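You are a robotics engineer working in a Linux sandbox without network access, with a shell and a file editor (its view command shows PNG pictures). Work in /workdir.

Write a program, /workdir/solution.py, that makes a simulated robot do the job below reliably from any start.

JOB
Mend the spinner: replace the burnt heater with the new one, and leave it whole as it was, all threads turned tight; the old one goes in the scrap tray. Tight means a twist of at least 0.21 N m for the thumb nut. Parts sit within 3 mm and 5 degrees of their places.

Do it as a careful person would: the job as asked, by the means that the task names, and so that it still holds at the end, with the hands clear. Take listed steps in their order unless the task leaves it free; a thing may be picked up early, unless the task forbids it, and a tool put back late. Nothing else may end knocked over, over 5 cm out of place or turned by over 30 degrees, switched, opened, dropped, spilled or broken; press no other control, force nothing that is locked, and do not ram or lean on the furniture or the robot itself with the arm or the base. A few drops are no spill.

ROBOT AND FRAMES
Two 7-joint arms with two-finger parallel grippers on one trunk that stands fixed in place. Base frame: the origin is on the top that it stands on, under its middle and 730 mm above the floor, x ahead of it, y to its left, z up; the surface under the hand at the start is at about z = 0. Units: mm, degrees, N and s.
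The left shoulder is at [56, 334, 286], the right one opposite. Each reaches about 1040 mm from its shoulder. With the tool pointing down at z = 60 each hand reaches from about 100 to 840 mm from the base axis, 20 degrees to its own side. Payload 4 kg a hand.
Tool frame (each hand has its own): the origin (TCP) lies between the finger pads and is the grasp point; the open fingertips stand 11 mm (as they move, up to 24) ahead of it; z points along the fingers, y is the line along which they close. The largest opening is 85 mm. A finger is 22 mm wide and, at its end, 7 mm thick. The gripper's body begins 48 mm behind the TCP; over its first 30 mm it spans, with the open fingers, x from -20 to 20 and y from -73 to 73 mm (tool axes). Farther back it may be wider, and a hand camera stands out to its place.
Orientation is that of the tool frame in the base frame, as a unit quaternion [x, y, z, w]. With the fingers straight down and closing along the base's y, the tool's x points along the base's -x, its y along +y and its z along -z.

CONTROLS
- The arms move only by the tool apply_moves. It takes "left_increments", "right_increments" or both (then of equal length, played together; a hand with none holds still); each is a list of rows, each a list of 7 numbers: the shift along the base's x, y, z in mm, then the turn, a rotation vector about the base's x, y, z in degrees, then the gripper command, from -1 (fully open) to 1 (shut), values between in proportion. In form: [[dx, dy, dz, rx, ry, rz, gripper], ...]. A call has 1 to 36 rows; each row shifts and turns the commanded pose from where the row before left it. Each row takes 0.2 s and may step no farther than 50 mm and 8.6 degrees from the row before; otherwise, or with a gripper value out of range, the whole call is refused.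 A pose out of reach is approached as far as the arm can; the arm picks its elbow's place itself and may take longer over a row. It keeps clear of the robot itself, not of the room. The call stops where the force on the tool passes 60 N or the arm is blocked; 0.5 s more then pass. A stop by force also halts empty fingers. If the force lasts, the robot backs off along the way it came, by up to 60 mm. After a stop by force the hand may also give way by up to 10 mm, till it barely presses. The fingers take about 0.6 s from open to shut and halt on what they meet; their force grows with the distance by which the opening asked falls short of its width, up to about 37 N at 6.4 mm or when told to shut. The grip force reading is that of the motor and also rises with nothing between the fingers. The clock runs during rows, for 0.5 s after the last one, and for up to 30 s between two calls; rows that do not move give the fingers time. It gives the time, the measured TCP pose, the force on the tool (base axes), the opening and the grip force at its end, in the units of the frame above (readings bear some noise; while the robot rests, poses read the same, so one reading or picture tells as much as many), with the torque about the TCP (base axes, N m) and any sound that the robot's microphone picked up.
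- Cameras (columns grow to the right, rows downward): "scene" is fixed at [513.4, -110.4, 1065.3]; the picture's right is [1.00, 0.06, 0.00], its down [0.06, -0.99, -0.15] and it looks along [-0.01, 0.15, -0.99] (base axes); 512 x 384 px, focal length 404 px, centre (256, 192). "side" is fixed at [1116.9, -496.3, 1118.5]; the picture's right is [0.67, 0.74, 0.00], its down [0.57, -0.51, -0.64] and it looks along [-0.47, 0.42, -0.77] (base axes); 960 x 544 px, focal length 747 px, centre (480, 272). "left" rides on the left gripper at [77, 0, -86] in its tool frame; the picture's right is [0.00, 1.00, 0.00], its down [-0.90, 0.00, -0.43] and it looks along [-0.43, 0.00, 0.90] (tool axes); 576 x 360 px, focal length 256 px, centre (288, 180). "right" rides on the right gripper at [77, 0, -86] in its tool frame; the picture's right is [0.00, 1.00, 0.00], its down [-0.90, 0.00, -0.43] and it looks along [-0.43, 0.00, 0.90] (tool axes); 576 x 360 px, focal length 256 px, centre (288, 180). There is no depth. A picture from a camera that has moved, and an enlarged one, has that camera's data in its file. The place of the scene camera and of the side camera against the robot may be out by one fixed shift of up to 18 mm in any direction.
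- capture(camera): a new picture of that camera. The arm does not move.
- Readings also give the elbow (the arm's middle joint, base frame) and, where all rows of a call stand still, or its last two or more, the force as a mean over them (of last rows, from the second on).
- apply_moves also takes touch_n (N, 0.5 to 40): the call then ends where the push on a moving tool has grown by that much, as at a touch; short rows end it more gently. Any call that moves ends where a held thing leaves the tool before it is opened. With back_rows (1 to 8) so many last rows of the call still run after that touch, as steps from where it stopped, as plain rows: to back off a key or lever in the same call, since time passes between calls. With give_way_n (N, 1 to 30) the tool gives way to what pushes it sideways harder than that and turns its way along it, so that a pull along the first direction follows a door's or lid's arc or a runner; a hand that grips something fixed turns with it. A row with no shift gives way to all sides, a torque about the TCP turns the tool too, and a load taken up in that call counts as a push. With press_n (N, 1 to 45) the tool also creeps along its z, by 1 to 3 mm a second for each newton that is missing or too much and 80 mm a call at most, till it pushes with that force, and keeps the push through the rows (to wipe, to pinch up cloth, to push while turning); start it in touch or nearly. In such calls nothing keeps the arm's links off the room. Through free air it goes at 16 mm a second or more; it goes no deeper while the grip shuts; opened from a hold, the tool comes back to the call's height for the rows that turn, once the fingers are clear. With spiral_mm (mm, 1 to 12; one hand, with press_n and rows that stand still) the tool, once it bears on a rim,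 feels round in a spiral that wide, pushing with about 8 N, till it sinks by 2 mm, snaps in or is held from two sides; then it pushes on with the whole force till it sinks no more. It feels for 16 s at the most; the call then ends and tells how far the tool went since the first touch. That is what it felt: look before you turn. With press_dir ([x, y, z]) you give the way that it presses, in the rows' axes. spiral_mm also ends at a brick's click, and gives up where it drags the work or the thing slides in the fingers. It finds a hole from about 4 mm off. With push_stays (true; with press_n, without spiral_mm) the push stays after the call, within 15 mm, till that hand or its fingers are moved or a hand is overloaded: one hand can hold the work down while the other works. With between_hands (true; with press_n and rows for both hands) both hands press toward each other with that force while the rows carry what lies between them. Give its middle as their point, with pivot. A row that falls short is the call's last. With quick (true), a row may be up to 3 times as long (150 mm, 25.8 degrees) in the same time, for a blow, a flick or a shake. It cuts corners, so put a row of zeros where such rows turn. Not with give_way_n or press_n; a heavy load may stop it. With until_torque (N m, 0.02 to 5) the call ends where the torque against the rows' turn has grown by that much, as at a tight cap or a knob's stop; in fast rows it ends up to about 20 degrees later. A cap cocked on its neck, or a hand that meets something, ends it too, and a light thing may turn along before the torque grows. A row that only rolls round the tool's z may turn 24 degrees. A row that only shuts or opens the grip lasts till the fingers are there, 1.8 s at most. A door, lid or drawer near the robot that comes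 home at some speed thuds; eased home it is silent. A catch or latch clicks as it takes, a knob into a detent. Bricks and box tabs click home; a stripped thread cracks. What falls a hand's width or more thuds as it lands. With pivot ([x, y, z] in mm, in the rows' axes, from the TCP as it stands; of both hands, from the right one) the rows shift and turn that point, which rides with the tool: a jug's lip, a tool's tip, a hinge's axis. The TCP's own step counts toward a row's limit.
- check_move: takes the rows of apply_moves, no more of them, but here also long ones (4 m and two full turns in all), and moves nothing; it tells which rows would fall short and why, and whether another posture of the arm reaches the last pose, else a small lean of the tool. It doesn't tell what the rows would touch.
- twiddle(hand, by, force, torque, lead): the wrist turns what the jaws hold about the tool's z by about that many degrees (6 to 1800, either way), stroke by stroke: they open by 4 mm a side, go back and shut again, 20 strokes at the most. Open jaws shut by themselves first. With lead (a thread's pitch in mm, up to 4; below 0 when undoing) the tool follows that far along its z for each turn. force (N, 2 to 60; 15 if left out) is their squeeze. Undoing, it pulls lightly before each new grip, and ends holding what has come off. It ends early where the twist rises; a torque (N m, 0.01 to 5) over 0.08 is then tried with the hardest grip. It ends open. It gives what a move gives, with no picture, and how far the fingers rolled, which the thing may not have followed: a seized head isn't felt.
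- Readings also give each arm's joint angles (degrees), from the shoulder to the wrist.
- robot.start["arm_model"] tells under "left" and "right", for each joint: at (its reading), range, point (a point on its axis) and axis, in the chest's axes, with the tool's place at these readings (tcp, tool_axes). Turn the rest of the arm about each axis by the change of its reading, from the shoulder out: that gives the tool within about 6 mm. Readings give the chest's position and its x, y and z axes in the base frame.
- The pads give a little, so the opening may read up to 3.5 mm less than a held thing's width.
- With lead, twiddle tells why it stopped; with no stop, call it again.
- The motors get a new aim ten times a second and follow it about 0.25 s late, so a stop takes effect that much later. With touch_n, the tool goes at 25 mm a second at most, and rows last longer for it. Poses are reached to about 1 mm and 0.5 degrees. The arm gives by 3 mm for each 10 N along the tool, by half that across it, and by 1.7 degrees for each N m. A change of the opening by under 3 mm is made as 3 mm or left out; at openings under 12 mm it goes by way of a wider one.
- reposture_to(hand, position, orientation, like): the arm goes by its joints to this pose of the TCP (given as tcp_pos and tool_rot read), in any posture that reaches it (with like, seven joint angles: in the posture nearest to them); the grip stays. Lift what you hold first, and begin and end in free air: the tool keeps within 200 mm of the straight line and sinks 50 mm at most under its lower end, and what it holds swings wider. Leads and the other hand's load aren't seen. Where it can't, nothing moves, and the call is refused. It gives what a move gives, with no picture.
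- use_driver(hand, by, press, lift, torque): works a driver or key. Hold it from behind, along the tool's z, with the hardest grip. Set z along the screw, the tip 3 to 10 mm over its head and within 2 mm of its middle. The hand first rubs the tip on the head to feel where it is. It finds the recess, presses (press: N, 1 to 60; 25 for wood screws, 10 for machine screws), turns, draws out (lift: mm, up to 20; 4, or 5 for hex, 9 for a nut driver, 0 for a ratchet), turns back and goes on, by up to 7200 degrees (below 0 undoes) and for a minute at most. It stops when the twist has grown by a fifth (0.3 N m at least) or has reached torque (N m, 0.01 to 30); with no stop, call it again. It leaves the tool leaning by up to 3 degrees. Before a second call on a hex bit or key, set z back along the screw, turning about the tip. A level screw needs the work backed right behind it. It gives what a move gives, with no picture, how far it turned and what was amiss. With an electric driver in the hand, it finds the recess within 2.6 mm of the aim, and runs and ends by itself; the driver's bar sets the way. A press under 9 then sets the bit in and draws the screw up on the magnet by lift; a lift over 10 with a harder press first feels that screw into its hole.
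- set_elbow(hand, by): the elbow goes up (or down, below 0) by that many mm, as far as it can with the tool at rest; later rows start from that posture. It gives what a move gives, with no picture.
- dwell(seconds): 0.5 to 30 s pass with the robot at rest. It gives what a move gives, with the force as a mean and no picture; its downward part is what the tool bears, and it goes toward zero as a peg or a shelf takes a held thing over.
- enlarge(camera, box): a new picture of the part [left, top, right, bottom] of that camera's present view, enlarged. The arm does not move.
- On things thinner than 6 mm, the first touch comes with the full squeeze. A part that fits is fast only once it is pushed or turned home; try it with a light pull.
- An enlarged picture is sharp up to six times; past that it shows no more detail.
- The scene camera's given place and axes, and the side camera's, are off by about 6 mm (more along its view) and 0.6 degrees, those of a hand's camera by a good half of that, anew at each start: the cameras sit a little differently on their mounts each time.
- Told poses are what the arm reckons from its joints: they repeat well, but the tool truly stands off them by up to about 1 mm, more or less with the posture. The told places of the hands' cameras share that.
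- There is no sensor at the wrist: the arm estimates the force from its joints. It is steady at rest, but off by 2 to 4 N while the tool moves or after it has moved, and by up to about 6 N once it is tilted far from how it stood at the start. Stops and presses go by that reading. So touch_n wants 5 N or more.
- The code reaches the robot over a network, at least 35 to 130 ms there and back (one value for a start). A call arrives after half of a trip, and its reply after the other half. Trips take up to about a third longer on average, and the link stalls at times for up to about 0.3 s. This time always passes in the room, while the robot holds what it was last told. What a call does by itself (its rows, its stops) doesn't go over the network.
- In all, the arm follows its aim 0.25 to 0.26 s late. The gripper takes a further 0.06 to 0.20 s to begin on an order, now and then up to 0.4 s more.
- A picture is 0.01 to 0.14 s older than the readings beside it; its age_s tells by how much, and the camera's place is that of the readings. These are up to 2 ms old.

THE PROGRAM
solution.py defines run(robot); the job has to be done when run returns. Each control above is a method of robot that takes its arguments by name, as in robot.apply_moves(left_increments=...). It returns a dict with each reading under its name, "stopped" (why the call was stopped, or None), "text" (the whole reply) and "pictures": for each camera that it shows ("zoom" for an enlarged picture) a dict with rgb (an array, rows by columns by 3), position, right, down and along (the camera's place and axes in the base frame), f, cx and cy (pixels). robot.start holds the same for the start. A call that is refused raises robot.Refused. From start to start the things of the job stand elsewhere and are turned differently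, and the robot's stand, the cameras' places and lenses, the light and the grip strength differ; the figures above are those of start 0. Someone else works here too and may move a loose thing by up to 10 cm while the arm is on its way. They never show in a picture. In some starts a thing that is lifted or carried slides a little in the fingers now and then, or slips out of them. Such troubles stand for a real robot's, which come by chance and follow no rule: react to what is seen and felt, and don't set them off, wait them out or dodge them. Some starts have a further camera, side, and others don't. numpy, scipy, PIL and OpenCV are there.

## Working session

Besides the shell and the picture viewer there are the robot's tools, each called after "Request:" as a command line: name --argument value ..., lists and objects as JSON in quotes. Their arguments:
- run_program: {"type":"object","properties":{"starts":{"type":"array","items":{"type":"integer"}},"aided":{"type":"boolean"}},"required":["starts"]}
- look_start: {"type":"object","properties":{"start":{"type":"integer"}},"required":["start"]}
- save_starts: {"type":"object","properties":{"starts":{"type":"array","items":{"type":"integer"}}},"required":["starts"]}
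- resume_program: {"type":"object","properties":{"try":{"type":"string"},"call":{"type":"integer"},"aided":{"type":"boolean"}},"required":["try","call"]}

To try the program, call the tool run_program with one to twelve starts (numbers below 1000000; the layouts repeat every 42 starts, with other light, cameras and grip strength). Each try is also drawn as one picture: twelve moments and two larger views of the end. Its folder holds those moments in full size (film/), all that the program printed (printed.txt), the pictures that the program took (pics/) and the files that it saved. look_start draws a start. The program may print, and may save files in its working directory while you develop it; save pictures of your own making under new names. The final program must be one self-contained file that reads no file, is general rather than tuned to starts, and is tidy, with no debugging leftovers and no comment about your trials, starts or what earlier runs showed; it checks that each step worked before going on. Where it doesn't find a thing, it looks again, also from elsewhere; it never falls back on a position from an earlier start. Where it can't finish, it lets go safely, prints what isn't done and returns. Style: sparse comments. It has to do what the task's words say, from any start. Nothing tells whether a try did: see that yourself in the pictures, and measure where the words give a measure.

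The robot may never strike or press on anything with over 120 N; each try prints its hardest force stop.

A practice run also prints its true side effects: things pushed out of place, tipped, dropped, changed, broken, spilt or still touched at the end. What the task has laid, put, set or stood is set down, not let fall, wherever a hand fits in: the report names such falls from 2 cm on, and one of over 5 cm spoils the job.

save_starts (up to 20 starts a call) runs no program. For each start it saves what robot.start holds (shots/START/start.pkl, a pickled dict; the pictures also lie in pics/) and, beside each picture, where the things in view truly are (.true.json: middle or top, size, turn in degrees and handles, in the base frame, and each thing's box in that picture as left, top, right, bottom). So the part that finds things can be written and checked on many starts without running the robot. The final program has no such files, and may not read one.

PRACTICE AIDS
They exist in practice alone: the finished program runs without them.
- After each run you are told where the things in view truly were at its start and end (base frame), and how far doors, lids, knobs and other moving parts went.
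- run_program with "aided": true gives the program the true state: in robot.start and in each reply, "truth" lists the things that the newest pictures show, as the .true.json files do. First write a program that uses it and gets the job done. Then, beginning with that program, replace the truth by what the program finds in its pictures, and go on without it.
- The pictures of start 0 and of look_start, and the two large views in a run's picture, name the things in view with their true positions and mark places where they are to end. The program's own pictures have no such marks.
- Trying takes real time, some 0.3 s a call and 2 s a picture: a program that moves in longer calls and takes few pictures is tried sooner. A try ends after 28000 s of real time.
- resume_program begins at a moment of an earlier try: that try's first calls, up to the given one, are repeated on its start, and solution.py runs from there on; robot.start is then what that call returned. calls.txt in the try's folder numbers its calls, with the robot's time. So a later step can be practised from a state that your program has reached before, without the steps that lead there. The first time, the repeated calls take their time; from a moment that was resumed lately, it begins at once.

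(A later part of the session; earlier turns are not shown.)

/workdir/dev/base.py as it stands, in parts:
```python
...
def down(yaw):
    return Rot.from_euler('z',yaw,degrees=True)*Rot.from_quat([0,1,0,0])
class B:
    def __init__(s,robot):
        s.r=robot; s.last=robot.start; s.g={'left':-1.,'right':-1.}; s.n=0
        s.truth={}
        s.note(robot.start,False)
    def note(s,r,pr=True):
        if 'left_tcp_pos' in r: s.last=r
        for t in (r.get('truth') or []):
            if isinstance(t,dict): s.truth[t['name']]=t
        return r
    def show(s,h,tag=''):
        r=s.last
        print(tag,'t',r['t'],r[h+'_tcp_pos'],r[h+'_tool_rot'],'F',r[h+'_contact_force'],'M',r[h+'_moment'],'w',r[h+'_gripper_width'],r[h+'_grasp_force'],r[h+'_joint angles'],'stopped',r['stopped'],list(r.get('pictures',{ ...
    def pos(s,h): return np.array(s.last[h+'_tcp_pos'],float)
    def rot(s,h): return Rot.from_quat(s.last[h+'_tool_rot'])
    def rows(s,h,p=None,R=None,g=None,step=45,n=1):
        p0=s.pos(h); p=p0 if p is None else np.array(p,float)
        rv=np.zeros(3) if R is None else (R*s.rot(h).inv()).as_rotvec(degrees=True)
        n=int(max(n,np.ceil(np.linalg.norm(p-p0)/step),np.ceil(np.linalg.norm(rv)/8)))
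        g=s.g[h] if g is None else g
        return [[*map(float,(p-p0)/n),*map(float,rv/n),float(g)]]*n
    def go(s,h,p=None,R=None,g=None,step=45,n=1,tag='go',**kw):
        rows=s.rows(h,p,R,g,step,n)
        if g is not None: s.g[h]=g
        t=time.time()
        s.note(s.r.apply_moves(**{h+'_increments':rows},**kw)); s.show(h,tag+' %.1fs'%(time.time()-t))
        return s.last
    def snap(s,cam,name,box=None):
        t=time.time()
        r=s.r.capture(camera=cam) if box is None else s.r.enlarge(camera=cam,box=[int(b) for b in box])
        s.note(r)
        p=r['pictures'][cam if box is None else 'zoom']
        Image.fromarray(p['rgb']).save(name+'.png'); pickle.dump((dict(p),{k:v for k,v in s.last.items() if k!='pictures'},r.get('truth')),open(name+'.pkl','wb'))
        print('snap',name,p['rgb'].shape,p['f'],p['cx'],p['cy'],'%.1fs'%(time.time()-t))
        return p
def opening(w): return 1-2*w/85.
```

View /workdir/dev/m.png

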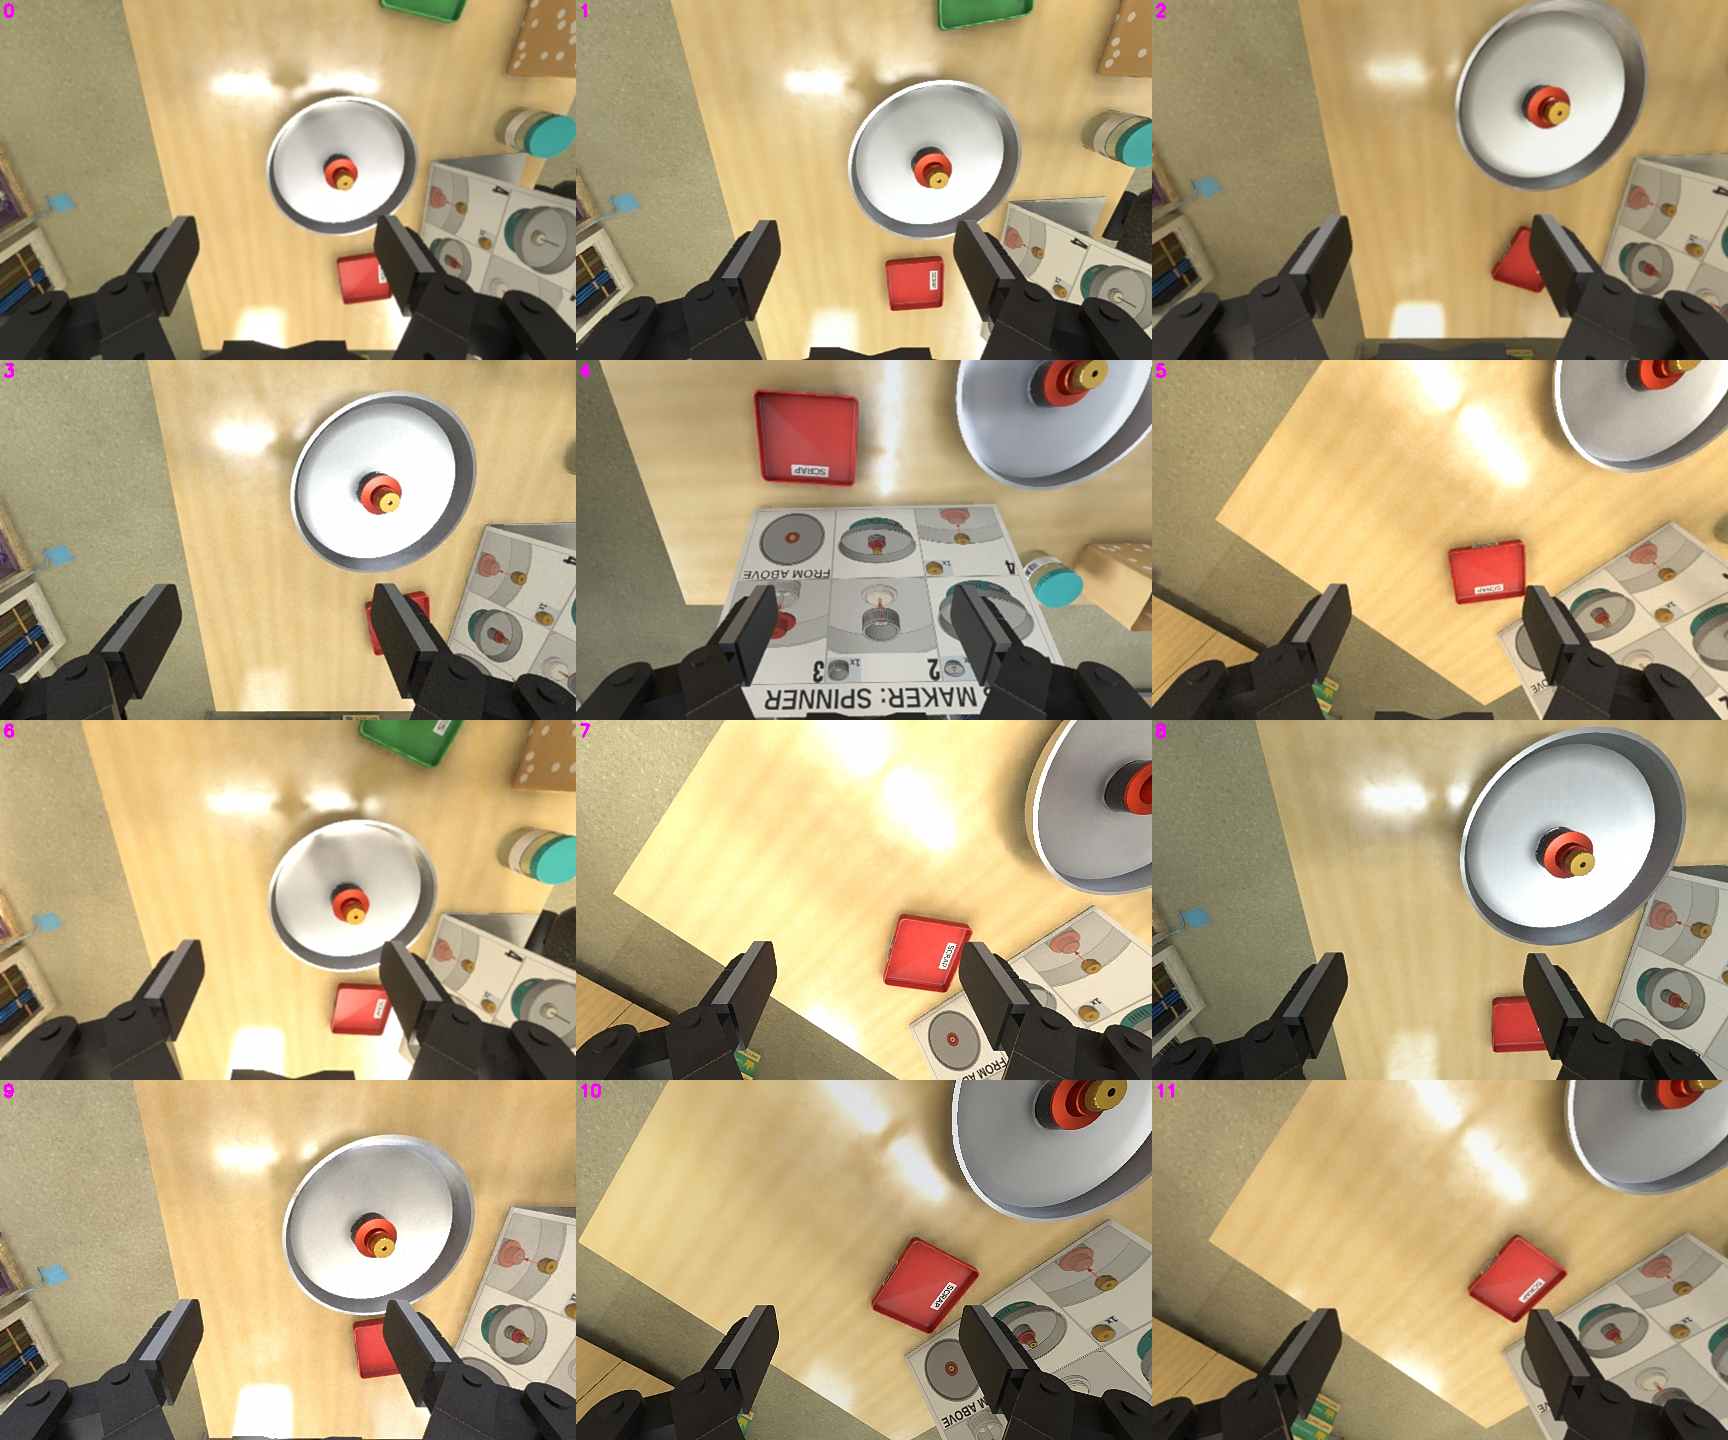

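```bash
cd /workdir && cut -c1-200 runs/009_start0/printed.txt | head -46; python3 - <<'E'
import pickle,numpy as np,glob
from scipy.spatial.transform import Rotation as Rot
np.set_printoptions(precision=2,suppress=True,linewidth=200)
for f in sorted(glob.glob('runs/00[78]*/*.pkl'))[::3]:
    p,d,_=pickle.load(open(f,'rb'))
    R=Rot.from_quat(d['right_tool_rot'])
    print(f,R.inv().apply(p['position']-d['right_tcp_pos']),R.inv().apply(p['right'])*100,R.inv().apply(p['along'])*100,p['age_s'])
E
```

```text
t 1.9 cmd [478.7  -47.02 192.46] err [ 0.3   0.32 -0.76] rot [0.   0.11 0.11] [21.4, 34.2, -20.8, 83.6, 12.7, 64.7, 135.7] [-0.1, 2.4, 1.1] [-0.39, -0.21, -0.04] None
t 2.7 cmd [478.7  -47.02 192.46] err [ 0.2  -0.08 -0.26] rot [0. 0. 0.] [21.3, 34.1, -20.8, 83.7, 12.7, 64.6, 135.7] [-0.1, 2.3, 1.4] [-0.32, -0.18, -0.05] None
t 4.2 cmd [478.7  -47.02 192.46] err [ 0.2  -0.08 -0.26] rot [0. 0. 0.] [21.3, 34.1, -20.8, 83.7, 12.7, 64.6, 135.7] [0.0, 2.4, 1.4] [-0.34, -0.18, -0.06] None
t 5.3 cmd [416.65   7.33 244.77] err [-0.15  0.27  0.33] rot [ 0.   -0.23  0.  ] [29.3, 29.5, -22.7, 81.3, 11.7, 71.4, 126.9] [-0.6, 3.0, -0.8] [-0.41, -0.14, -0.17] None
t 6.1 cmd [416.65   7.33 244.77] err [ 0.15 -0.23 -0.07] rot [0. 0. 0.] [29.1, 29.6, -22.8, 81.3, 11.6, 71.4, 127.1] [-0.7, 3.6, -0.8] [-0.5, -0.18, -0.17] None
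t 7.7 cmd [416.65   7.33 244.77] err [ 0.15 -0.23 -0.07] rot [0. 0. 0.] [29.1, 29.6, -22.8, 81.3, 11.6, 71.4, 127.1] [-0.6, 3.7, -0.9] [-0.52, -0.16, -0.17] None
t 8.7 cmd [475.66  -1.05 222.62] err [ 0.04 -0.35 -0.62] rot [0.   0.11 0.  ] [26.8, 35.5, -20.1, 75.1, 12.1, 71.6, 132.7] [-0.8, 1.2, -0.5] [-0.25, -0.19, 0.02] None
t 9.5 cmd [475.66  -1.05 222.62] err [-0.26 -0.25 -0.22] rot [0. 0. 0.] [26.9, 35.4, -20.1, 75.2, 12.1, 71.5, 132.6] [-0.8, 1.3, -0.5] [-0.25, -0.19, 0.03] None
t 11.0 cmd [475.66  -1.05 222.62] err [-0.26 -0.25 -0.32] rot [0. 0. 0.] [26.9, 35.4, -20.1, 75.2, 12.1, 71.5, 132.6] [-0.6, 1.3, -0.5] [-0.25, -0.16, 0.02] None
t 12.0 cmd [508.51   7.59 190.16] err [ 0.09 -0.09 -0.06] rot [0.   0.11 0.  ] [26.8, 41.2, -19.4, 70.6, 13.4, 70.5, 133.8] [-2.8, 3.5, -0.9] [-0.57, -0.53, 0.02] None
t 12.7 cmd [508.51   7.59 190.16] err [-0.11 -0.09 -0.16] rot [0. 0. 0.] [26.8, 41.1, -19.4, 70.8, 13.4, 70.3, 133.8] [-2.7, 3.2, -0.5] [-0.49, -0.55, 0.06] None
t 14.3 cmd [508.51   7.59 190.16] err [-0.21 -0.09 -0.16] rot [0. 0. 0.] [26.8, 41.1, -19.4, 70.8, 13.4, 70.3, 133.8] [-2.6, 3.3, -0.5] [-0.51, -0.54, 0.05] None
t 15.4 cmd [500.74 -70.64 233.78] err [-0.34 -0.76 -0.28] rot [0.11 0.   0.  ] [17.7, 32.4, -21.3, 78.4, 11.8, 71.3, 140.3] [0.1, 2.8, -0.6] [-0.39, -0.06, -0.1] None
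t 16.1 cmd [500.74 -70.64 233.78] err [-0.24 -0.26 -0.58] rot [0. 0. 0.] [17.8, 32.5, -21.2, 78.2, 11.9, 71.4, 140.2] [-0.1, 2.8, -0.6] [-0.38, -0.07, -0.08] None
t 17.7 cmd [500.74 -70.64 233.78] err [-0.24 -0.36 -0.48] rot [0. 0. 0.] [17.8, 32.5, -21.3, 78.2, 11.9, 71.4, 140.2] [-0.1, 2.8, -0.6] [-0.38, -0.08, -0.08] None
small
t 18.4 cmd [501.04 -70.64 233.78] err [-0.54 -0.36 -0.58] rot [0. 0. 0.] [17.8, 32.5, -21.3, 78.2, 11.9, 71.4, 140.2] [-0.1, 2.8, -0.6] [-0.37, -0.07, -0.09] None
t 19.2 cmd [501.34 -70.64 233.78] err [ 0.16 -0.26 -0.48] rot [0. 0. 0.] [17.8, 32.7, -21.2, 78.0, 11.9, 71.5, 140.3] [-0.3, 2.5, -0.6] [-0.36, -0.06, -0.06] None
t 19.9 cmd [501.64 -70.64 233.78] err [-0.24 -0.26 -0.48] rot [0. 0. 0.] [17.8, 32.7, -21.2, 78.0, 11.9, 71.5, 140.3] [-0.3, 2.4, -0.5] [-0.36, -0.08, -0.06] None
t 20.7 cmd [501.34 -70.64 233.78] err [ 0.06 -0.26 -0.48] rot [0. 0. 0.] [17.8, 32.7, -21.2, 78.0, 11.9, 71.5, 140.3] [-0.4, 2.5, -0.7] [-0.37, -0.08, -0.06] None
t 21.4 cmd [501.04 -70.64 233.78] err [ 0.36 -0.26 -0.48] rot [0. 0. 0.] [17.8, 32.7, -21.2, 78.0, 11.9, 71.5, 140.3] [-0.4, 2.5, -0.6] [-0.37, -0.09, -0.06] None
t 22.2 cmd [500.74 -70.64 233.78] err [-0.34 -0.26 -0.78] rot [0. 0. 0.] [17.8, 32.5, -21.3, 78.3, 11.9, 71.4, 140.2] [-0.3, 1.8, 0.2] [-0.23, -0.1, -0.09] None
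t 22.9 cmd [500.74 -70.34 233.78] err [-0.24 -0.46 -0.58] rot [0. 0. 0.] [17.8, 32.5, -21.3, 78.2, 11.9, 71.4, 140.2] [-0.4, 1.8, 0.0] [-0.26, -0.11, -0.09] None
t 23.6 cmd [500.74 -70.04 233.78] err [-0.34  0.44 -0.58] rot [0. 0. 0.] [17.9, 32.6, -21.3, 78.1, 11.9, 71.4, 140.1] [0.2, 1.9, -0.4] [-0.27, -0.01, -0.01] None
t 24.4 cmd [500.74 -69.74 233.78] err [-0.44 -0.06 -0.68] rot [0. 0. 0.] [17.9, 32.6, -21.3, 78.1, 11.9, 71.4, 140.1] [0.2, 1.8, -0.5] [-0.25, -0.01, 0.0] None
t 25.1 cmd [500.74 -70.04 233.78] err [-0.34  0.34 -0.58] rot [0. 0. 0.] [17.9, 32.6, -21.3, 78.1, 11.9, 71.4, 140.1] [0.2, 1.8, -0.4] [-0.26, 0.0, -0.01] None
t 25.9 cmd [500.74 -70.34 233.78] err [-0.34  0.54 -0.68] rot [0. 0. 0.] [17.9, 32.6, -21.3, 78.1, 11.9, 71.4, 140.1] [0.2, 1.9, -0.4] [-0.27, -0.01, 0.0] None
t 26.6 cmd [500.74 -70.64 233.78] err [-0.44 -0.26 -0.58] rot [0. 0. 0.] [17.8, 32.6, -21.3, 78.3, 11.9, 71.4, 140.2] [-0.2, 1.2, 0.4] [-0.11, -0.07, 0.02] None
t 27.4 cmd [500.74 -70.64 234.08] err [-0.24 -0.06  0.02] rot [0. 0. 0.] [17.8, 32.5, -21.3, 78.1, 11.9, 71.5, 140.2] [1.6, 2.1, 0.5] [-0.39, 0.12, -0.04] None
t 28.1 cmd [500.74 -70.64 234.38] err [-0.34 -0.16 -0.38] rot [0. 0. 0.] [17.8, 32.5, -21.3, 78.1, 11.9, 71.5, 140.2] [1.5, 2.0, 0.4] [-0.37, 0.1, -0.04] None
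t 28.9 cmd [500.74 -70.64 234.68] err [-0.34 -0.16 -0.68] rot [0. 0. 0.] [17.8, 32.5, -21.3, 78.1, 11.9, 71.5, 140.2] [1.6, 1.9, 0.5] [-0.37, 0.12, -0.04] None
t 29.6 cmd [500.74 -70.64 234.38] err [-0.34 -0.16 -0.38] rot [0. 0. 0.] [17.8, 32.5, -21.3, 78.1, 11.9, 71.5, 140.2] [1.5, 2.0, 0.4] [-0.38, 0.1, -0.05] None
t 30.4 cmd [500.74 -70.64 234.08] err [-0.34 -0.16 -0.08] rot [0. 0. 0.] [17.8, 32.5, -21.3, 78.1, 11.9, 71.5, 140.2] [1.6, 1.9, 0.3] [-0.37, 0.12, -0.03] None
t 31.1 cmd [500.74 -70.64 233.78] err [-0.34 -0.16  0.22] rot [0. 0. 0.] [17.8, 32.5, -21.3, 78.1, 11.9, 71.5, 140.2] [1.5, 2.0, 0.4] [-0.38, 0.11, -0.04] None
slow descents
t 32.6 cmd [500.74 -70.64 213.78] err [-0.04 -0.06 -0.88] rot [0. 0. 0.] [17.8, 33.7, -21.2, 80.3, 12.4, 68.4, 139.7] [0.9, 2.9, 1.3] [-0.47, 0.05, 0.08] None
t 34.2 cmd [500.74 -70.64 193.78] err [-0.04  0.04 -0.38] rot [0.   0.   0.11] [17.8, 34.8, -21.0, 82.2, 13.0, 65.4, 139.2] [1.0, 1.9, 0.3] [-0.37, -0.04, 0.01] None
t 35.8 cmd [500.74 -70.64 173.78] err [-0.34 -0.06 -0.28] rot [0. 0. 0.] [18.7, 35.8, -19.5, 84.2, 12.7, 62.2, 139.4] [1.0, 1.1, 0.9] [-0.14, 0.0, -0.06] None
t 36.8 cmd [465. -24. 200.] err [-0.3  0.   0.1] rot [ 0.   -0.11  0.11] [24.6, 33.8, -20.5, 82.6, 12.4, 65.9, 133.0] [1.8, 1.7, -0.5] [-0.2, 0.11, 0.0] None
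speed 8
t 43.5 cmd [465. -24. 200.] err [-0.2 -0.1  0.1] rot [ -0.    -0.28 120.  ] [60.3, 35.3, 39.4, 84.4, -23.3, 68.5, -77.5] [-0.6, 1.6, 0.7] [-0.25, -0.13, -0.1] None
t 50.0 cmd [465. -24. 200.] err [ 0.2 -0.3 -0.4] rot [0.23 0.11 0.34] [24.7, 33.8, -20.1, 82.6, 11.9, 65.7, 133.8] [-0.7, 1.1, 0.1] [-0.12, -0.3, -0.01] None
t 56.6 cmd [465. -24. 200.] err [ 0.3  0.2 -0.4] rot [ -0.14  -0.14 120.  ] [59.9, 35.2, 38.6, 84.4, -22.9, 68.2, -78.0] [-0.2, 0.1, -0.5] [-0.02, -0.17, -0.06] None
t 63.1 cmd [465. -24. 200.] err [-0.1 -0.4 -0.6] rot [ 0.   -0.23  0.11] [24.2, 33.8, -21.1, 82.8, 12.8, 65.6, 132.8] [-0.1, 0.5, -0.4] [-0.06, -0.11, 0.1] None
 t 64.4 [465.1, -24.3, 199.7] [0.001, 1.0, 0.0, 0.001] F [-0.7, 1.2, 1.1] M [-0.29, -0.2, 0.06] w 85.1 0.1 [33.2, 32.2, -6.2, 83.1, 3.7, 64.8, 140.0] stopped None []
speed 12
runs/007_start0/n00.pkl [ 76.37   0.26 -87.01] [ -0.04 100.01  -0.07] [-43.11   0.04  90.23] 0.04
runs/007_start0/n03.pkl [ 77.13  -0.26 -86.74] [ -0.19 100.     0.21] [-43.1   -0.28  90.25] 0.024
runs/007_start0/n10.pkl [ 76.18   0.55 -87.02] [ -0.2  100.     0.01] [-43.13  -0.09  90.22] 0.033
runs/007_start0/n13.pkl [ 77.06  -0.57 -87.05] [ -0.17 100.     0.36] [-43.14  -0.39  90.22] 0.043
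runs/007_start0/p0.pkl [ 77.47  -0.08 -87.12] [ -0.07 100.     0.26] [-43.    -0.26  90.29] 0.033
runs/007_start0/p3.pkl [ 77.58  -0.02 -86.78] [  0.01 100.     0.23] [-43.06  -0.21  90.25] 0.032
runs/008_start0/af.pkl [ 76.43  -0.79 -86.65] [ -0.04 100.     0.08] [-43.09  -0.1   90.25] 0.029
runs/008_start0/c.pkl [ 77.07  -0.78 -86.74] [  0.2  100.    -0.18] [-43.12   0.24  90.22] 0.023
runs/008_start0/df.pkl [ 76.7   -0.7  -87.21] [ -0.03 100.    -0.05] [-43.07   0.04  90.25] 0.042
runs/008_start0/f.pkl [ 76.65  -0.61 -87.01] [ -0.   100.     0.11] [-43.13  -0.09  90.22] 0.028
runs/008_start0/gf.pkl [ 76.63  -0.74 -86.94] [ -0.05 100.     0.1 ] [-43.1   -0.11  90.23] 0.031
runs/008_start0/i.pkl [ 76.92  -0.73 -87.15] [ -0.04 100.     0.05] [-43.06  -0.07  90.26] 0.038
runs/008_start0/jf.pkl [ 76.65  -0.38 -87.01] [ -0.   100.     0.03] [-43.05  -0.02  90.26] 0.05
runs/008_start0/l.pkl [ 76.73  -0.61 -86.86] [  0.03 100.     0.24] [-43.15  -0.21  90.22] 0.051
runs/008_start0/mf.pkl [ 76.63  -0.67 -87.14] [ -0.16 100.     0.05] [-43.07  -0.11  90.24] 0.024
```

```bash
cd /workdir && tail -3 runs/008_start0/calls.txt; python3 - <<'E'
s=open('dev/base.py').read()
s=s.replace("        s.truth={}\n","        s.truth={}; s.cp={h:s.pos(h) for h in ('left','right')}; s.cr={h:s.rot(h) for h in ('left','right')}\n")
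s=s.replace("p0=s.pos(h); p=p0","p0=s.cp[h]; p=p0").replace("(R*s.rot(h).inv())","(R*s.cr[h].inv())")
s=s.replace("s.show(h,tag+' %.1fs'%(time.time()-t))\n","s.show(h,tag)\n        if p is not None: s.cp[h]=np.array(p,float)\n        if R is not None: s.cr[h]=R\n        if s.last['stopped'] or kw.get('press_n'): s.sync(h)\n")
s=s.replace("    def snap(","""    def sync(s,h): s.cp[h]=s.pos(h); s.cr[h]=s.rot(h)
    def roll(s,h,deg,dz=0,sp=12,**kw):
        n=int(np.ceil(abs(deg)/sp)); y0=s.rot(h)
        s.note(s.r.apply_moves(**{h+'_increments':[[0,0,dz/n,0,0,deg/n,s.g[h]]]*n},**kw)); s.show(h,'roll')
        s.cp[h]=s.cp[h]+[0,0,dz]; s.cr[h]=Rot.from_euler('z',deg,degrees=True)*s.cr[h]
        if s.last['stopped']: s.sync(h)
        return s.last
    def extra(s):
        print('      ',[l for l in s.last['text'].split('\\n') if not l.startswith(('left_','chest','right_','t:','right joints'))], s.last.get('right_mean force'))
    def tr(s,h,*names):
        s.note(s.r.enlarge(camera=h,box=[160,150,416,310]))
        print('     ',[(n,s.truth[n].get('centre'),s.truth[n].get('foot_top_z'),s.truth[n].get('yaw'),s.truth[n].get('tilt')) for n in names if n in s.truth])
    def snap(""")
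s=s.replace("r[h+'_tool_rot'],","'yaw %.1f'%(s.rot(h)*down(0).inv()).as_euler('zyx',degrees=True)[0],").replace(",list(r.get('pictures',{}))","").replace("'stopped',r['stopped']","(r['stopped'] or '')[:90]")
s=s.replace("        print('snap',name,p['rgb'].shape,p['f'],p['cx'],p['cy'],'%.1fs'%(time.time()-t))\n","")
open('dev/base.py','w').write(s)
E
cat dev/base.py > solution.py; cat >> solution.py <<'E'
def run(robot):
    b=B(robot)
    h='right'; Z=[160,150,416,310]
    b.go(h,[146,101,30],down(0))
    b.go(h,g=1); b.snap(h,'a',Z)
    b.go(h,[146,101,160]); 
    b.go(h,[465,-24,160]); b.snap(h,'b',Z); b.snap(h,'bf'); b.tr(h,'new heater')
    b.go(h,[465,-24,100])
    b.go(h,[465,-24,75],touch_n=6); b.tr(h,'new heater')
    b.go(h,g=-1)
    b.go(h,[465,-24,175]);b.snap(h,'c',[208,110,368,210]); b.tr(h,'new heater')
    b.go(h,g=1)
    for rad in (60,85,100):
        b.go(h,[465+rad,-24,175]); b.go(h,[465+rad,-24,110]); b.go(h,[465+rad,-24,50],touch_n=6); b.go(h,[465+rad,-24,175])
    b.go(h,[465+124,-24,175]); b.go(h,[465+124,-24,70],touch_n=6); b.go(h,[465+124,-24,175])
    b.go(h,[650,-120,175]); b.go(h,[650,-120,50]); b.go(h,[650,-120,10],touch_n=6); b.go(h,[650,-120,175])
    b.go(h,[561,-221,175],g=opening(55))
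    b.go(h,[561,-221,35]); b.go(h,g=1); b.go(h,[561,-221,175]); b.go(h,[465,-24,175]); b.snap(h,'d',Z); b.snap(h,'df');b.tr(h,'spinner lid')
    b.go(h,[465,-24,155]); b.go(h,[465,-24,105],touch_n=6);b.tr(h,'spinner lid')
    b.go(h,g=opening(55)); b.go(h,[465,-24,175]); b.tr(h,'spinner lid')
    b.go(h,[465,-240,175]); b.go(h,[465,-240,24]); b.go(h,g=1); b.go(h,[465,-240,175]); b.go(h,[465,-24,175]); b.tr(h,'thumb nut')
    b.go(h,[465,-24,145]); b.go(h,[465,-24,125],touch_n=6);b.tr(h,'thumb nut'); b.extra()
    for i in range(4):
        b.roll(h,-60,-60/360); b.tr(h,'thumb nut'); b.extra()
    b.go(h,b.cp[h]+[0,0,2]); b.tr(h,'thumb nut')
E
```

```text
110 288.4 s apply_moves
111 288.4 s enlarge
112 288.6 s capture
```

Request:
resume_program --try "runs/008_start0" --call 112 --aided true

```text
start 0: the program ran to its end; ended at 368 s after 68 calls; force stops 0; side effects: maker nut is still touched; picture: runs/010_start0/film.png
truly, at the start (base frame, mm): hire floss maker middle [465.0, -24.0, 58.0], turned 31.0 degrees; new heater middle [146.0, 101.0, 17.0], turned -12.0 degrees; spinner lid middle [465.0, -24.0, 92.0], turned 31.0 degrees; thumb nut middle [465.0, -24.0, 114.0], turned 31.0 degrees; burnt heater middle [465.0, -24.0, 71.0], turned 31.0 degrees; scrap tray top [789.0, 78.0, 4.0], turned 11.0 degrees; favour jar lid middle [400.0, 315.0, 81.0], turned -180.0 degrees; favour jar middle [400.0, 315.0, 43.0], turned -180.0 degrees; floss maker leaflet middle [672.0, 292.0, 133.0], turned 6.0 degrees; kraft party bag middle [240.0, 315.0, 59.0]
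truly, at the end (base frame, mm): hire floss maker middle [465.0, -24.0, 58.0], turned 31.0 degrees; new heater middle [465.0, -24.0, 71.0], turned -12.0 degrees; spinner lid middle [465.0, -24.0, 92.0], turned 31.0 degrees; thumb nut middle [465.0, -24.0, 119.0], turned 133.0 degrees; burnt heater middle [371.0, -220.0, 13.0], turned 34.0 degrees; scrap tray top [789.0, 78.0, 4.0], turned 11.0 degrees; favour jar lid middle [400.0, 315.0, 81.0], turned -180.0 degrees; favour jar middle [400.0, 315.0, 43.0], turned -180.0 degrees; floss maker leaflet middle [672.0, 292.0, 133.0], turned 6.0 degrees; scrap tray middle [789.0, 78.0, 11.0], turned 11.0 degrees; kraft party bag middle [240.0, 315.0, 59.0]; spares tray middle [147.0, 105.0, 11.0], turned -12.0 degrees
0.0 F [-1.9, 3.9, 1.1] M [-0.58, -0.43, -0.01] w 54.7 0.1 [-4.6, 25.0, -23.3, 103.5, 11.6, 53.9, 156.4] 
go t 354.2 [465.4, -240.1, 24.3] yaw 0.0 F [-0.5, 2.5, -0.2] M [-0.4, -0.2, -0.1] w 54.7 0.1 [1.8, 40.7, -14.9, 112.1, 19.4, 29.5, 149.8] 
go t 355.8 [465.4, -240.1, 24.3] yaw 0.1 F [-0.5, 2.5, 0.2] M [-0.4, -0.2, -0.05] w 27.2 36.5 [1.8, 40.7, -14.9, 112.1, 19.4, 29.5, 149.9] 
go t 357.3 [465.7, -240.0, 175.3] yaw 0.0 F [-1.5, 2.1, -0.5] M [-0.21, -0.35, -0.13] w 27.2 36.7 [-5.4, 25.1, -24.3, 103.4, 12.1, 54.0, 156.0] 
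go t 358.9 [465.3, -24.1, 174.6] yaw 0.0 F [-0.3, 2.2, 0.1] M [-0.25, -0.16, 0.02] w 27.2 37.3 [22.9, 35.9, -23.2, 84.8, 15.0, 62.4, 130.8] 
      [('thumb nut', [465.0, -24.0, 159.0], [150.0, 167.0], 13.0, 0)]
go t 359.7 [464.4, -24.3, 145.2] yaw 0.1 F [-1.1, 3.2, -1.0] M [-0.4, -0.27, 0.08] w 27.2 37.1 [23.0, 37.8, -22.8, 87.5, 16.1, 57.8, 130.0] 
go t 361.1 [465.8, -23.9, 135.2] yaw 0.0 F [-1.2, 2.4, 0.5] M [-0.32, -0.28, -0.05] w 27.2 36.6 [23.1, 38.7, -22.7, 87.9, 16.6, 56.5, 129.6] stopped in row 1 (right hand): the force on the tool changed by as much as was asked; the 
      [('thumb nut', [465.0, -24.0, 120.0], [111.0, 128.0], 13.0, 0)]
       ["stopped in row 1 (right hand): the force on the tool changed by as much as was asked; the commanded pose now lies on the row's line, as far along as the tool got"] None
roll t 362.7 [465.5, -24.4, 135.0] yaw -60.1 F [1.7, 1.8, 1.3] M [-0.26, 0.09, 0.05] w 27.2 36.5 [32.1, 36.7, -7.8, 88.5, 5.8, 54.9, 78.3] 
      [('thumb nut', [465.0, -24.0, 119.0], [111.0, 128.0], -47.0, 0)]
       [] None
roll t 364.3 [465.1, -24.3, 134.9] yaw -120.0 F [-0.6, 3.0, -1.2] M [-0.43, -0.16, -0.04] w 27.2 36.2 [42.2, 36.3, 8.4, 88.9, -5.8, 55.1, 27.9] 
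      [('thumb nut', [465.0, -24.0, 119.0], [111.0, 128.0], -107.0, 0)]
       [] None
roll t 366.0 [464.9, -23.9, 134.7] yaw -179.9 F [-0.5, 4.2, -2.8] M [-0.35, -0.29, 0.07] w 27.2 36.6 [52.0, 37.7, 24.4, 89.1, -17.3, 57.1, -22.5] 
      [('thumb nut', [465.0, -24.0, 119.0], [111.0, 128.0], -167.0, 0)]
       [] None
roll t 367.6 [465.1, -23.5, 134.6] yaw 120.0 F [0.2, 4.4, -1.3] M [-0.31, -0.23, -0.08] w 27.2 37.0 [61.0, 41.0, 40.6, 89.3, -29.3, 60.9, -72.8] 
      [('thumb nut', [465.0, -24.0, 119.0], [110.0, 127.0], 133.0, 0)]
       [] None
go t 368.4 [465.1, -23.5, 134.6] yaw 119.9 F [1.5, 5.1, -5.7] M [-0.29, -0.24, -0.07] w 27.2 36.7 [61.0, 41.0, 40.6, 89.3, -29.3, 60.9, -72.8] 
      [('thumb nut', [465.0, -24.0, 119.0], [110.0, 127.0], 133.0, 0)]
```

```bash
cd /workdir && cut -c1-170 runs/010_start0/printed.txt | grep -A1 -e stopped | grep -v '^--' | head -30; tail -4 runs/010_start0/calls.txt; cat dev/base.py > solution.py; cat >> solution.py <<'E'
def run(robot):
    b=B(robot); b.g['right']=1
    h='right'; Z=[160,150,416,310]
    b.go(h,b.cp[h]+[0,0,-1])
    z=134.5
    for k in range(9):
        b.go(h,g=opening(40)); b.roll(h,240); b.go(h,[465,-24,z]); b.go(h,g=1)
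        if k<7:
            r=b.roll(h,-240,-240/360,until_torque=0.3); z-=240/360
        else:
            for i in range(40):
                r=b.roll(h,-6,sp=2); b.tr(h,'thumb nut','hire floss maker'); b.extra()
                if abs(r['right_moment'][2])>0.12 : break
            if i<39: break
        b.tr(h,'thumb nut'); b.extra()
        if r['stopped']: break
    for i in range(30):
        r=b.roll(h,-3,sp=1); r=b.note(robot.dwell(seconds=0.6)); b.show(h); b.tr(h,'thumb nut','hire floss maker'); b.extra()
E
```

```text
go t 300.6 [465.4, -23.7, 83.9] yaw 0.0 F [0.0, 2.7, 1.3] M [-0.31, 0.0, 0.12] w 54.7 36.8 [27.5, 42.1, -15.3, 90.9, 13.5, 48.9, 132.0] stopped in row 1 (right hand): the
      [('new heater', [465.0, -24.0, 71.0], [58.0, 84.0], -12.0, 0)]
go t 309.1 [524.9, -23.3, 72.7] yaw 0.0 F [-2.0, 3.3, 0.2] M [-0.44, -0.45, 0.02] w 0.0 30.0 [24.8, 48.2, -15.4, 80.0, 14.1, 53.7, 136.3] stopped in row 2 (right hand): t
go t 310.4 [524.4, -24.6, 175.3] yaw 0.0 F [0.6, 1.5, 1.7] M [-0.17, 0.09, 0.0] w 0.0 30.1 [23.6, 41.0, -18.0, 73.5, 12.6, 67.4, 137.7] 
go t 314.6 [549.4, -24.2, 72.7] yaw 0.0 F [-0.7, 2.3, 1.6] M [-0.42, -0.26, -0.09] w 0.0 29.6 [23.7, 50.6, -15.7, 74.9, 14.4, 56.6, 138.1] stopped in row 2 (right hand): 
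go t 316.5 [550.6, -24.1, 174.5] yaw 0.0 F [-0.1, 1.6, -0.7] M [-0.11, -0.22, -0.02] w 0.0 29.7 [22.9, 44.0, -18.0, 67.8, 13.1, 70.2, 139.4] 
go t 321.3 [564.8, -23.2, 77.9] yaw 0.0 F [-1.8, 0.9, 1.0] M [-0.21, -0.3, 0.12] w 0.0 30.1 [23.2, 51.8, -15.9, 71.1, 14.5, 59.1, 139.2] stopped in row 2 (right hand): th
go t 323.2 [565.8, -24.7, 174.0] yaw 0.0 F [0.0, 3.7, -0.1] M [-0.61, -0.15, -0.02] w 0.0 29.8 [22.6, 45.8, -17.9, 64.3, 13.4, 71.8, 140.5] 
go t 328.3 [589.9, -24.9, 111.3] yaw 0.0 F [-0.6, 2.9, 2.2] M [-0.53, -0.14, 0.03] w 0.0 29.7 [21.9, 52.3, -17.6, 63.3, 15.0, 66.6, 141.1] stopped in row 3 (right hand): 
go t 330.0 [588.3, -24.1, 174.1] yaw 0.0 F [-1.9, 1.9, 0.4] M [-0.3, -0.34, 0.02] w 0.0 29.4 [21.9, 48.8, -18.6, 58.4, 14.4, 74.8, 141.7] 
go t 334.3 [650.0, -120.6, 23.8] yaw 0.0 F [0.3, 1.1, 0.9] M [-0.14, -0.07, -0.04] w 0.0 29.4 [12.1, 60.5, -16.6, 62.9, 16.9, 58.9, 150.6] stopped in row 1 (right hand): 
go t 335.6 [649.4, -120.1, 175.4] yaw -0.0 F [0.0, 1.7, -1.8] M [-0.25, -0.16, 0.06] w 0.0 29.6 [11.8, 51.2, -19.4, 53.4, 15.3, 77.5, 152.4] 
go t 347.6 [464.7, -23.9, 113.7] yaw 0.1 F [-1.8, 3.6, 0.8] M [-0.52, -0.48, -0.01] w 34.0 36.9 [24.2, 40.1, -20.8, 89.5, 16.3, 53.2, 129.8] stopped in row 2 (right hand)
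      [('spinner lid', [465.0, -24.0, 92.0], [79.0, 105.0], 31.0, 0)]
go t 361.1 [465.8, -23.9, 135.2] yaw 0.0 F [-1.2, 2.4, 0.5] M [-0.32, -0.28, -0.05] w 27.2 36.6 [23.1, 38.7, -22.7, 87.9, 16.6, 56.5, 129.6] stopped in row 1 (right hand)
      [('thumb nut', [465.0, -24.0, 120.0], [111.0, 128.0], 13.0, 0)]
       ["stopped in row 1 (right hand): the force on the tool changed by as much as was asked; the commanded pose now lies on the row's line, as far along as the tool got
roll t 362.7 [465.5, -24.4, 135.0] yaw -60.1 F [1.7, 1.8, 1.3] M [-0.26, 0.09, 0.05] w 27.2 36.5 [32.1, 36.7, -7.8, 88.5, 5.8, 54.9, 78.3] 
177 367.6 s apply_moves
178 367.6 s enlarge
179 368.4 s apply_moves
180 368.4 s enlarge
```

Request:
resume_program --try "runs/010_start0" --call 180 --aided true

```text
start 0: the program ran to its end; ended at 546 s after 147 calls; force stops 0; side effects: maker is still touched; picture: runs/011_start0/film.png
truly, at the start (base frame, mm): hire floss maker middle [465.0, -24.0, 58.0], turned 31.0 degrees; new heater middle [146.0, 101.0, 17.0], turned -12.0 degrees; spinner lid middle [465.0, -24.0, 92.0], turned 31.0 degrees; thumb nut middle [465.0, -24.0, 114.0], turned 31.0 degrees; burnt heater middle [465.0, -24.0, 71.0], turned 31.0 degrees; scrap tray top [789.0, 78.0, 4.0], turned 11.0 degrees; favour jar lid middle [400.0, 315.0, 81.0], turned -180.0 degrees; favour jar middle [400.0, 315.0, 43.0], turned -180.0 degrees; floss maker leaflet middle [672.0, 292.0, 133.0], turned 6.0 degrees; kraft party bag middle [240.0, 315.0, 59.0]
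truly, at the end (base frame, mm): hire floss maker middle [465.0, -24.0, 58.0], turned 31.0 degrees; new heater middle [465.0, -24.0, 71.0], turned -12.0 degrees; spinner lid middle [565.0, -231.0, 13.0], turned 35.0 degrees; thumb nut middle [465.0, -240.0, 9.0], turned 12.0 degrees; burnt heater middle [371.0, -220.0, 13.0], turned 34.0 degrees; scrap tray top [789.0, 78.0, 4.0], turned 11.0 degrees; favour jar lid middle [400.0, 315.0, 81.0], turned -180.0 degrees; favour jar middle [400.0, 315.0, 43.0], turned -180.0 degrees; floss maker leaflet middle [672.0, 292.0, 133.0], turned 6.0 degrees; scrap tray middle [789.0, 78.0, 11.0], turned 11.0 degrees; kraft party bag middle [240.0, 315.0, 59.0]; spares tray middle [147.0, 105.0, 11.0], turned -12.0 degrees
4.6, 134.2] yaw -104.5 F [-3.6, 2.8, 0.2] M [-0.41, -0.63, 0.04] w 5.2 35.6 [40.5, 36.2, 6.1, 89.1, -4.7, 54.6, 42.6] 
      [('thumb nut', [465.0, -240.0, 9.0], [0.0, 17.0], 12.0, 0), ('hire floss maker', [465.0, -24.0, 58.0], [0.0, 115.0], 31.0, 0)]
       [] [-3.51, 3.02, -0.12]
roll t 535.3 [465.2, -24.6, 134.2] yaw -107.6 F [-1.6, 1.3, 0.6] M [-0.2, -0.29, 0.06] w 5.6 35.8 [40.9, 36.2, 6.8, 89.1, -5.3, 54.7, 40.0] 
 t 536.4 [465.2, -24.6, 134.2] yaw -107.6 F [-1.4, 1.5, 0.3] M [-0.24, -0.34, 0.04] w 5.6 35.9 [40.9, 36.2, 6.8, 89.1, -5.2, 54.7, 40.0] 
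      [('thumb nut', [465.0, -240.0, 9.0], [0.0, 17.0], 12.0, 0), ('hire floss maker', [465.0, -24.0, 58.0], [0.0, 115.0], 31.0, 0)]
       [] [-1.54, 1.31, 0.47]
roll t 537.6 [465.2, -24.6, 134.2] yaw -110.5 F [0.7, 1.5, 0.5] M [-0.32, -0.1, 0.09] w 5.6 35.8 [41.3, 36.2, 7.5, 89.2, -5.8, 54.7, 37.6] 
 t 538.8 [465.2, -24.6, 134.2] yaw -110.5 F [0.7, 2.0, 0.1] M [-0.36, -0.1, 0.05] w 5.6 35.9 [41.3, 36.2, 7.5, 89.2, -5.8, 54.7, 37.5] 
      [('thumb nut', [465.0, -240.0, 9.0], [0.0, 17.0], 12.0, 0), ('hire floss maker', [465.0, -24.0, 58.0], [0.0, 115.0], 31.0, 0)]
       [] [0.66, 1.73, 0.33]
roll t 540.0 [465.2, -24.6, 134.2] yaw -113.5 F [-0.9, 1.0, 0.2] M [-0.28, -0.18, 0.03] w 5.6 35.7 [41.8, 36.2, 8.2, 89.2, -6.3, 54.7, 35.0] 
 t 541.1 [465.2, -24.6, 134.2] yaw -113.5 F [-0.8, 1.0, 0.1] M [-0.27, -0.19, 0.05] w 5.6 35.6 [41.8, 36.2, 8.2, 89.2, -6.3, 54.7, 35.0] 
      [('thumb nut', [465.0, -240.0, 9.0], [0.0, 17.0], 12.0, 0), ('hire floss maker', [465.0, -24.0, 58.0], [0.0, 115.0], 31.0, 0)]
       [] [-0.97, 1.12, 0.22]
roll t 542.3 [465.2, -24.7, 134.2] yaw -116.7 F [-0.5, 2.0, -1.0] M [-0.32, -0.09, -0.01] w 5.6 35.7 [42.2, 36.2, 9.0, 89.2, -6.9, 54.8, 32.3] 
 t 543.5 [465.2, -24.7, 134.2] yaw -116.8 F [-0.5, 2.1, -1.1] M [-0.34, -0.06, -0.02] w 5.6 35.3 [42.2, 36.2, 9.0, 89.3, -6.9, 54.7, 32.2] 
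      [('thumb nut', [465.0, -240.0, 9.0], [0.0, 17.0], 12.0, 0), ('hire floss maker', [465.0, -24.0, 58.0], [0.0, 115.0], 31.0, 0)]
       [] [-0.64, 1.95, -0.97]
roll t 544.7 [465.1, -24.6, 134.2] yaw -119.8 F [-0.4, 0.9, -1.0] M [-0.13, -0.13, 0.13] w 5.6 36.0 [42.7, 36.3, 9.7, 89.3, -7.4, 54.8, 29.7] 
 t 545.8 [465.2, -24.6, 134.2] yaw -119.8 F [-0.4, 0.9, -1.1] M [-0.17, -0.17, 0.12] w 5.6 36.0 [42.7, 36.3, 9.7, 89.3, -7.5, 54.8, 29.6] 
      [('thumb nut', [465.0, -240.0, 9.0], [0.0, 17.0], 12.0, 0), ('hire floss maker', [465.0, -24.0, 58.0], [0.0, 115.0], 31.0, 0)]
       [] [-0.34, 0.77, -0.85]
```

```bash
cd /workdir && cut -c1-190 runs/011_start0/printed.txt | head -8; diff <(head -180 runs/010_start0/calls.txt) <(head -180 runs/011_start0/calls.txt) | head -20;  sed -n '108,150p' runs/010_start0/calls.txt | tr '\n' ';'; echo;  sed -n '108,150p' runs/011_start0/calls.txt | tr '\n' ';'
```

```text
go t 368.4 [464.7, -24.0, 152.1] yaw 120.2 F [-1.4, 1.2, -0.5] M [-0.24, -0.31, -0.08] w 0.0 29.9 [61.1, 39.2, 40.5, 88.5, -27.6, 62.4, -73.9] 
go t 369.6 [464.7, -24.0, 152.1] yaw 120.2 F [-1.3, 1.3, -0.4] M [-0.25, -0.31, -0.06] w 40.0 0.1 [61.1, 39.2, 40.5, 88.5, -27.6, 62.4, -73.9] 
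roll t 374.1 [465.0, -24.7, 151.5] yaw 0.5 F [-0.4, 2.7, 1.5] M [-0.52, -0.19, -0.03] w 40.0 0.0 [24.0, 37.6, -21.6, 86.1, 15.1, 59.7, 131.3] 
go t 374.9 [464.7, -24.6, 133.5] yaw 0.2 F [-0.4, 1.1, 0.3] M [-0.18, -0.13, 0.08] w 40.0 0.0 [24.2, 38.9, -21.2, 87.5, 15.8, 57.0, 130.4] 
go t 376.0 [464.8, -23.8, 133.3] yaw 0.3 F [-0.2, 4.2, 0.0] M [-0.22, -0.28, 0.07] w 5.6 35.7 [24.2, 38.9, -21.2, 87.5, 15.8, 57.0, 130.4] 
roll t 380.6 [465.3, -24.0, 133.7] yaw 120.0 F [0.1, 3.9, -0.7] M [-0.33, -0.39, -0.07] w 5.6 35.5 [62.0, 41.2, 42.1, 90.1, -30.4, 60.4, -71.7] 
      [('thumb nut', [465.0, -240.0, 9.0], [0.0, 17.0], 12.0, 0)]
       [] None
151,180c151,180
< 151 340.8 s apply_moves
< 152 343.0 s apply_moves
< 153 343.1 s enlarge
< 154 343.3 s capture
< 155 343.5 s enlarge
< 156 345.0 s apply_moves
< 157 347.6 s apply_moves
< 158 347.6 s enlarge
< 159 348.8 s apply_moves
< 160 349.7 s apply_moves
< 161 349.8 s enlarge
< 162 352.1 s apply_moves
< 163 354.2 s apply_moves
< 164 355.8 s apply_moves
< 165 357.3 s apply_moves
< 166 358.9 s apply_moves
< 167 358.9 s enlarge
< 168 359.7 s apply_moves
< 169 361.1 s apply_moves
108 286.6 s capture;109 288.7 s apply_moves;110 289.6 s apply_moves;111 289.7 s enlarge;112 289.8 s capture;113 290.9 s apply_moves;114 292.6 s apply_moves;115 292.7 s enlarge;116 293.9 s apply_moves;117 296.9 s apply_moves;118 296.9 s enlarge;119 297.1 s capture;120 297.3 s enlarge;121 299.0 s apply_moves;122 300.6 s apply_moves;123 300.6 s enlarge;124 301.8 s apply_moves;125 303.1 s apply_moves;126 303.1 s enlarge;127 303.3 s enlarge;128 304.6 s apply_moves;129 305.6 s apply_moves;130 306.5 s apply_moves;131 309.1 s apply_moves;132 310.4 s apply_moves;133 311.1 s apply_moves;134 312.2 s apply_moves;135 314.6 s apply_moves;136 316.5 s apply_moves;137 318.0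 s apply_moves;138 319.0 s apply_moves;139 321.3 s apply_moves;140 323.2 s apply_moves;141 324.7 s apply_moves;142 328.3 s apply_moves;143 330.0 s apply_moves;144 331.1 s apply_moves;145 332.3 s apply_moves;146 334.3 s apply_moves;147 335.6 s apply_moves;148 336.9 s apply_moves;149 338.3 s apply_moves;150 339.4 s apply_moves;
108 286.6 s capture;109 288.7 s apply_moves;110 289.6 s apply_moves;111 289.7 s enlarge;112 289.8 s capture;113 290.9 s apply_moves;114 292.6 s apply_moves;115 292.7 s enlarge;116 293.9 s apply_moves;117 296.9 s apply_moves;118 296.9 s enlarge;119 297.1 s capture;120 297.3 s enlarge;121 299.0 s apply_moves;122 300.6 s apply_moves;123 300.6 s enlarge;124 301.8 s apply_moves;125 303.1 s apply_moves;126 303.1 s enlarge;127 303.3 s enlarge;128 304.6 s apply_moves;129 305.6 s apply_moves;130 306.5 s apply_moves;131 309.1 s apply_moves;132 310.4 s apply_moves;133 311.1 s apply_moves;134 312.2 s apply_moves;135 314.6 s apply_moves;136 316.5 s apply_moves;137 318.0 s apply_moves;138 319.0 s apply_moves;139 321.3 s apply_moves;140 323.2 s apply_moves;141 324.7 s apply_moves;142 328.3 s apply_moves;143 330.0 s apply_moves;144 331.1 s apply_moves;145 332.3 s apply_moves;146 334.3 s apply_moves;147 335.6 s apply_moves;148 336.9 s apply_moves;149 338.3 s apply_moves;150 339.4 s apply_moves;
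```

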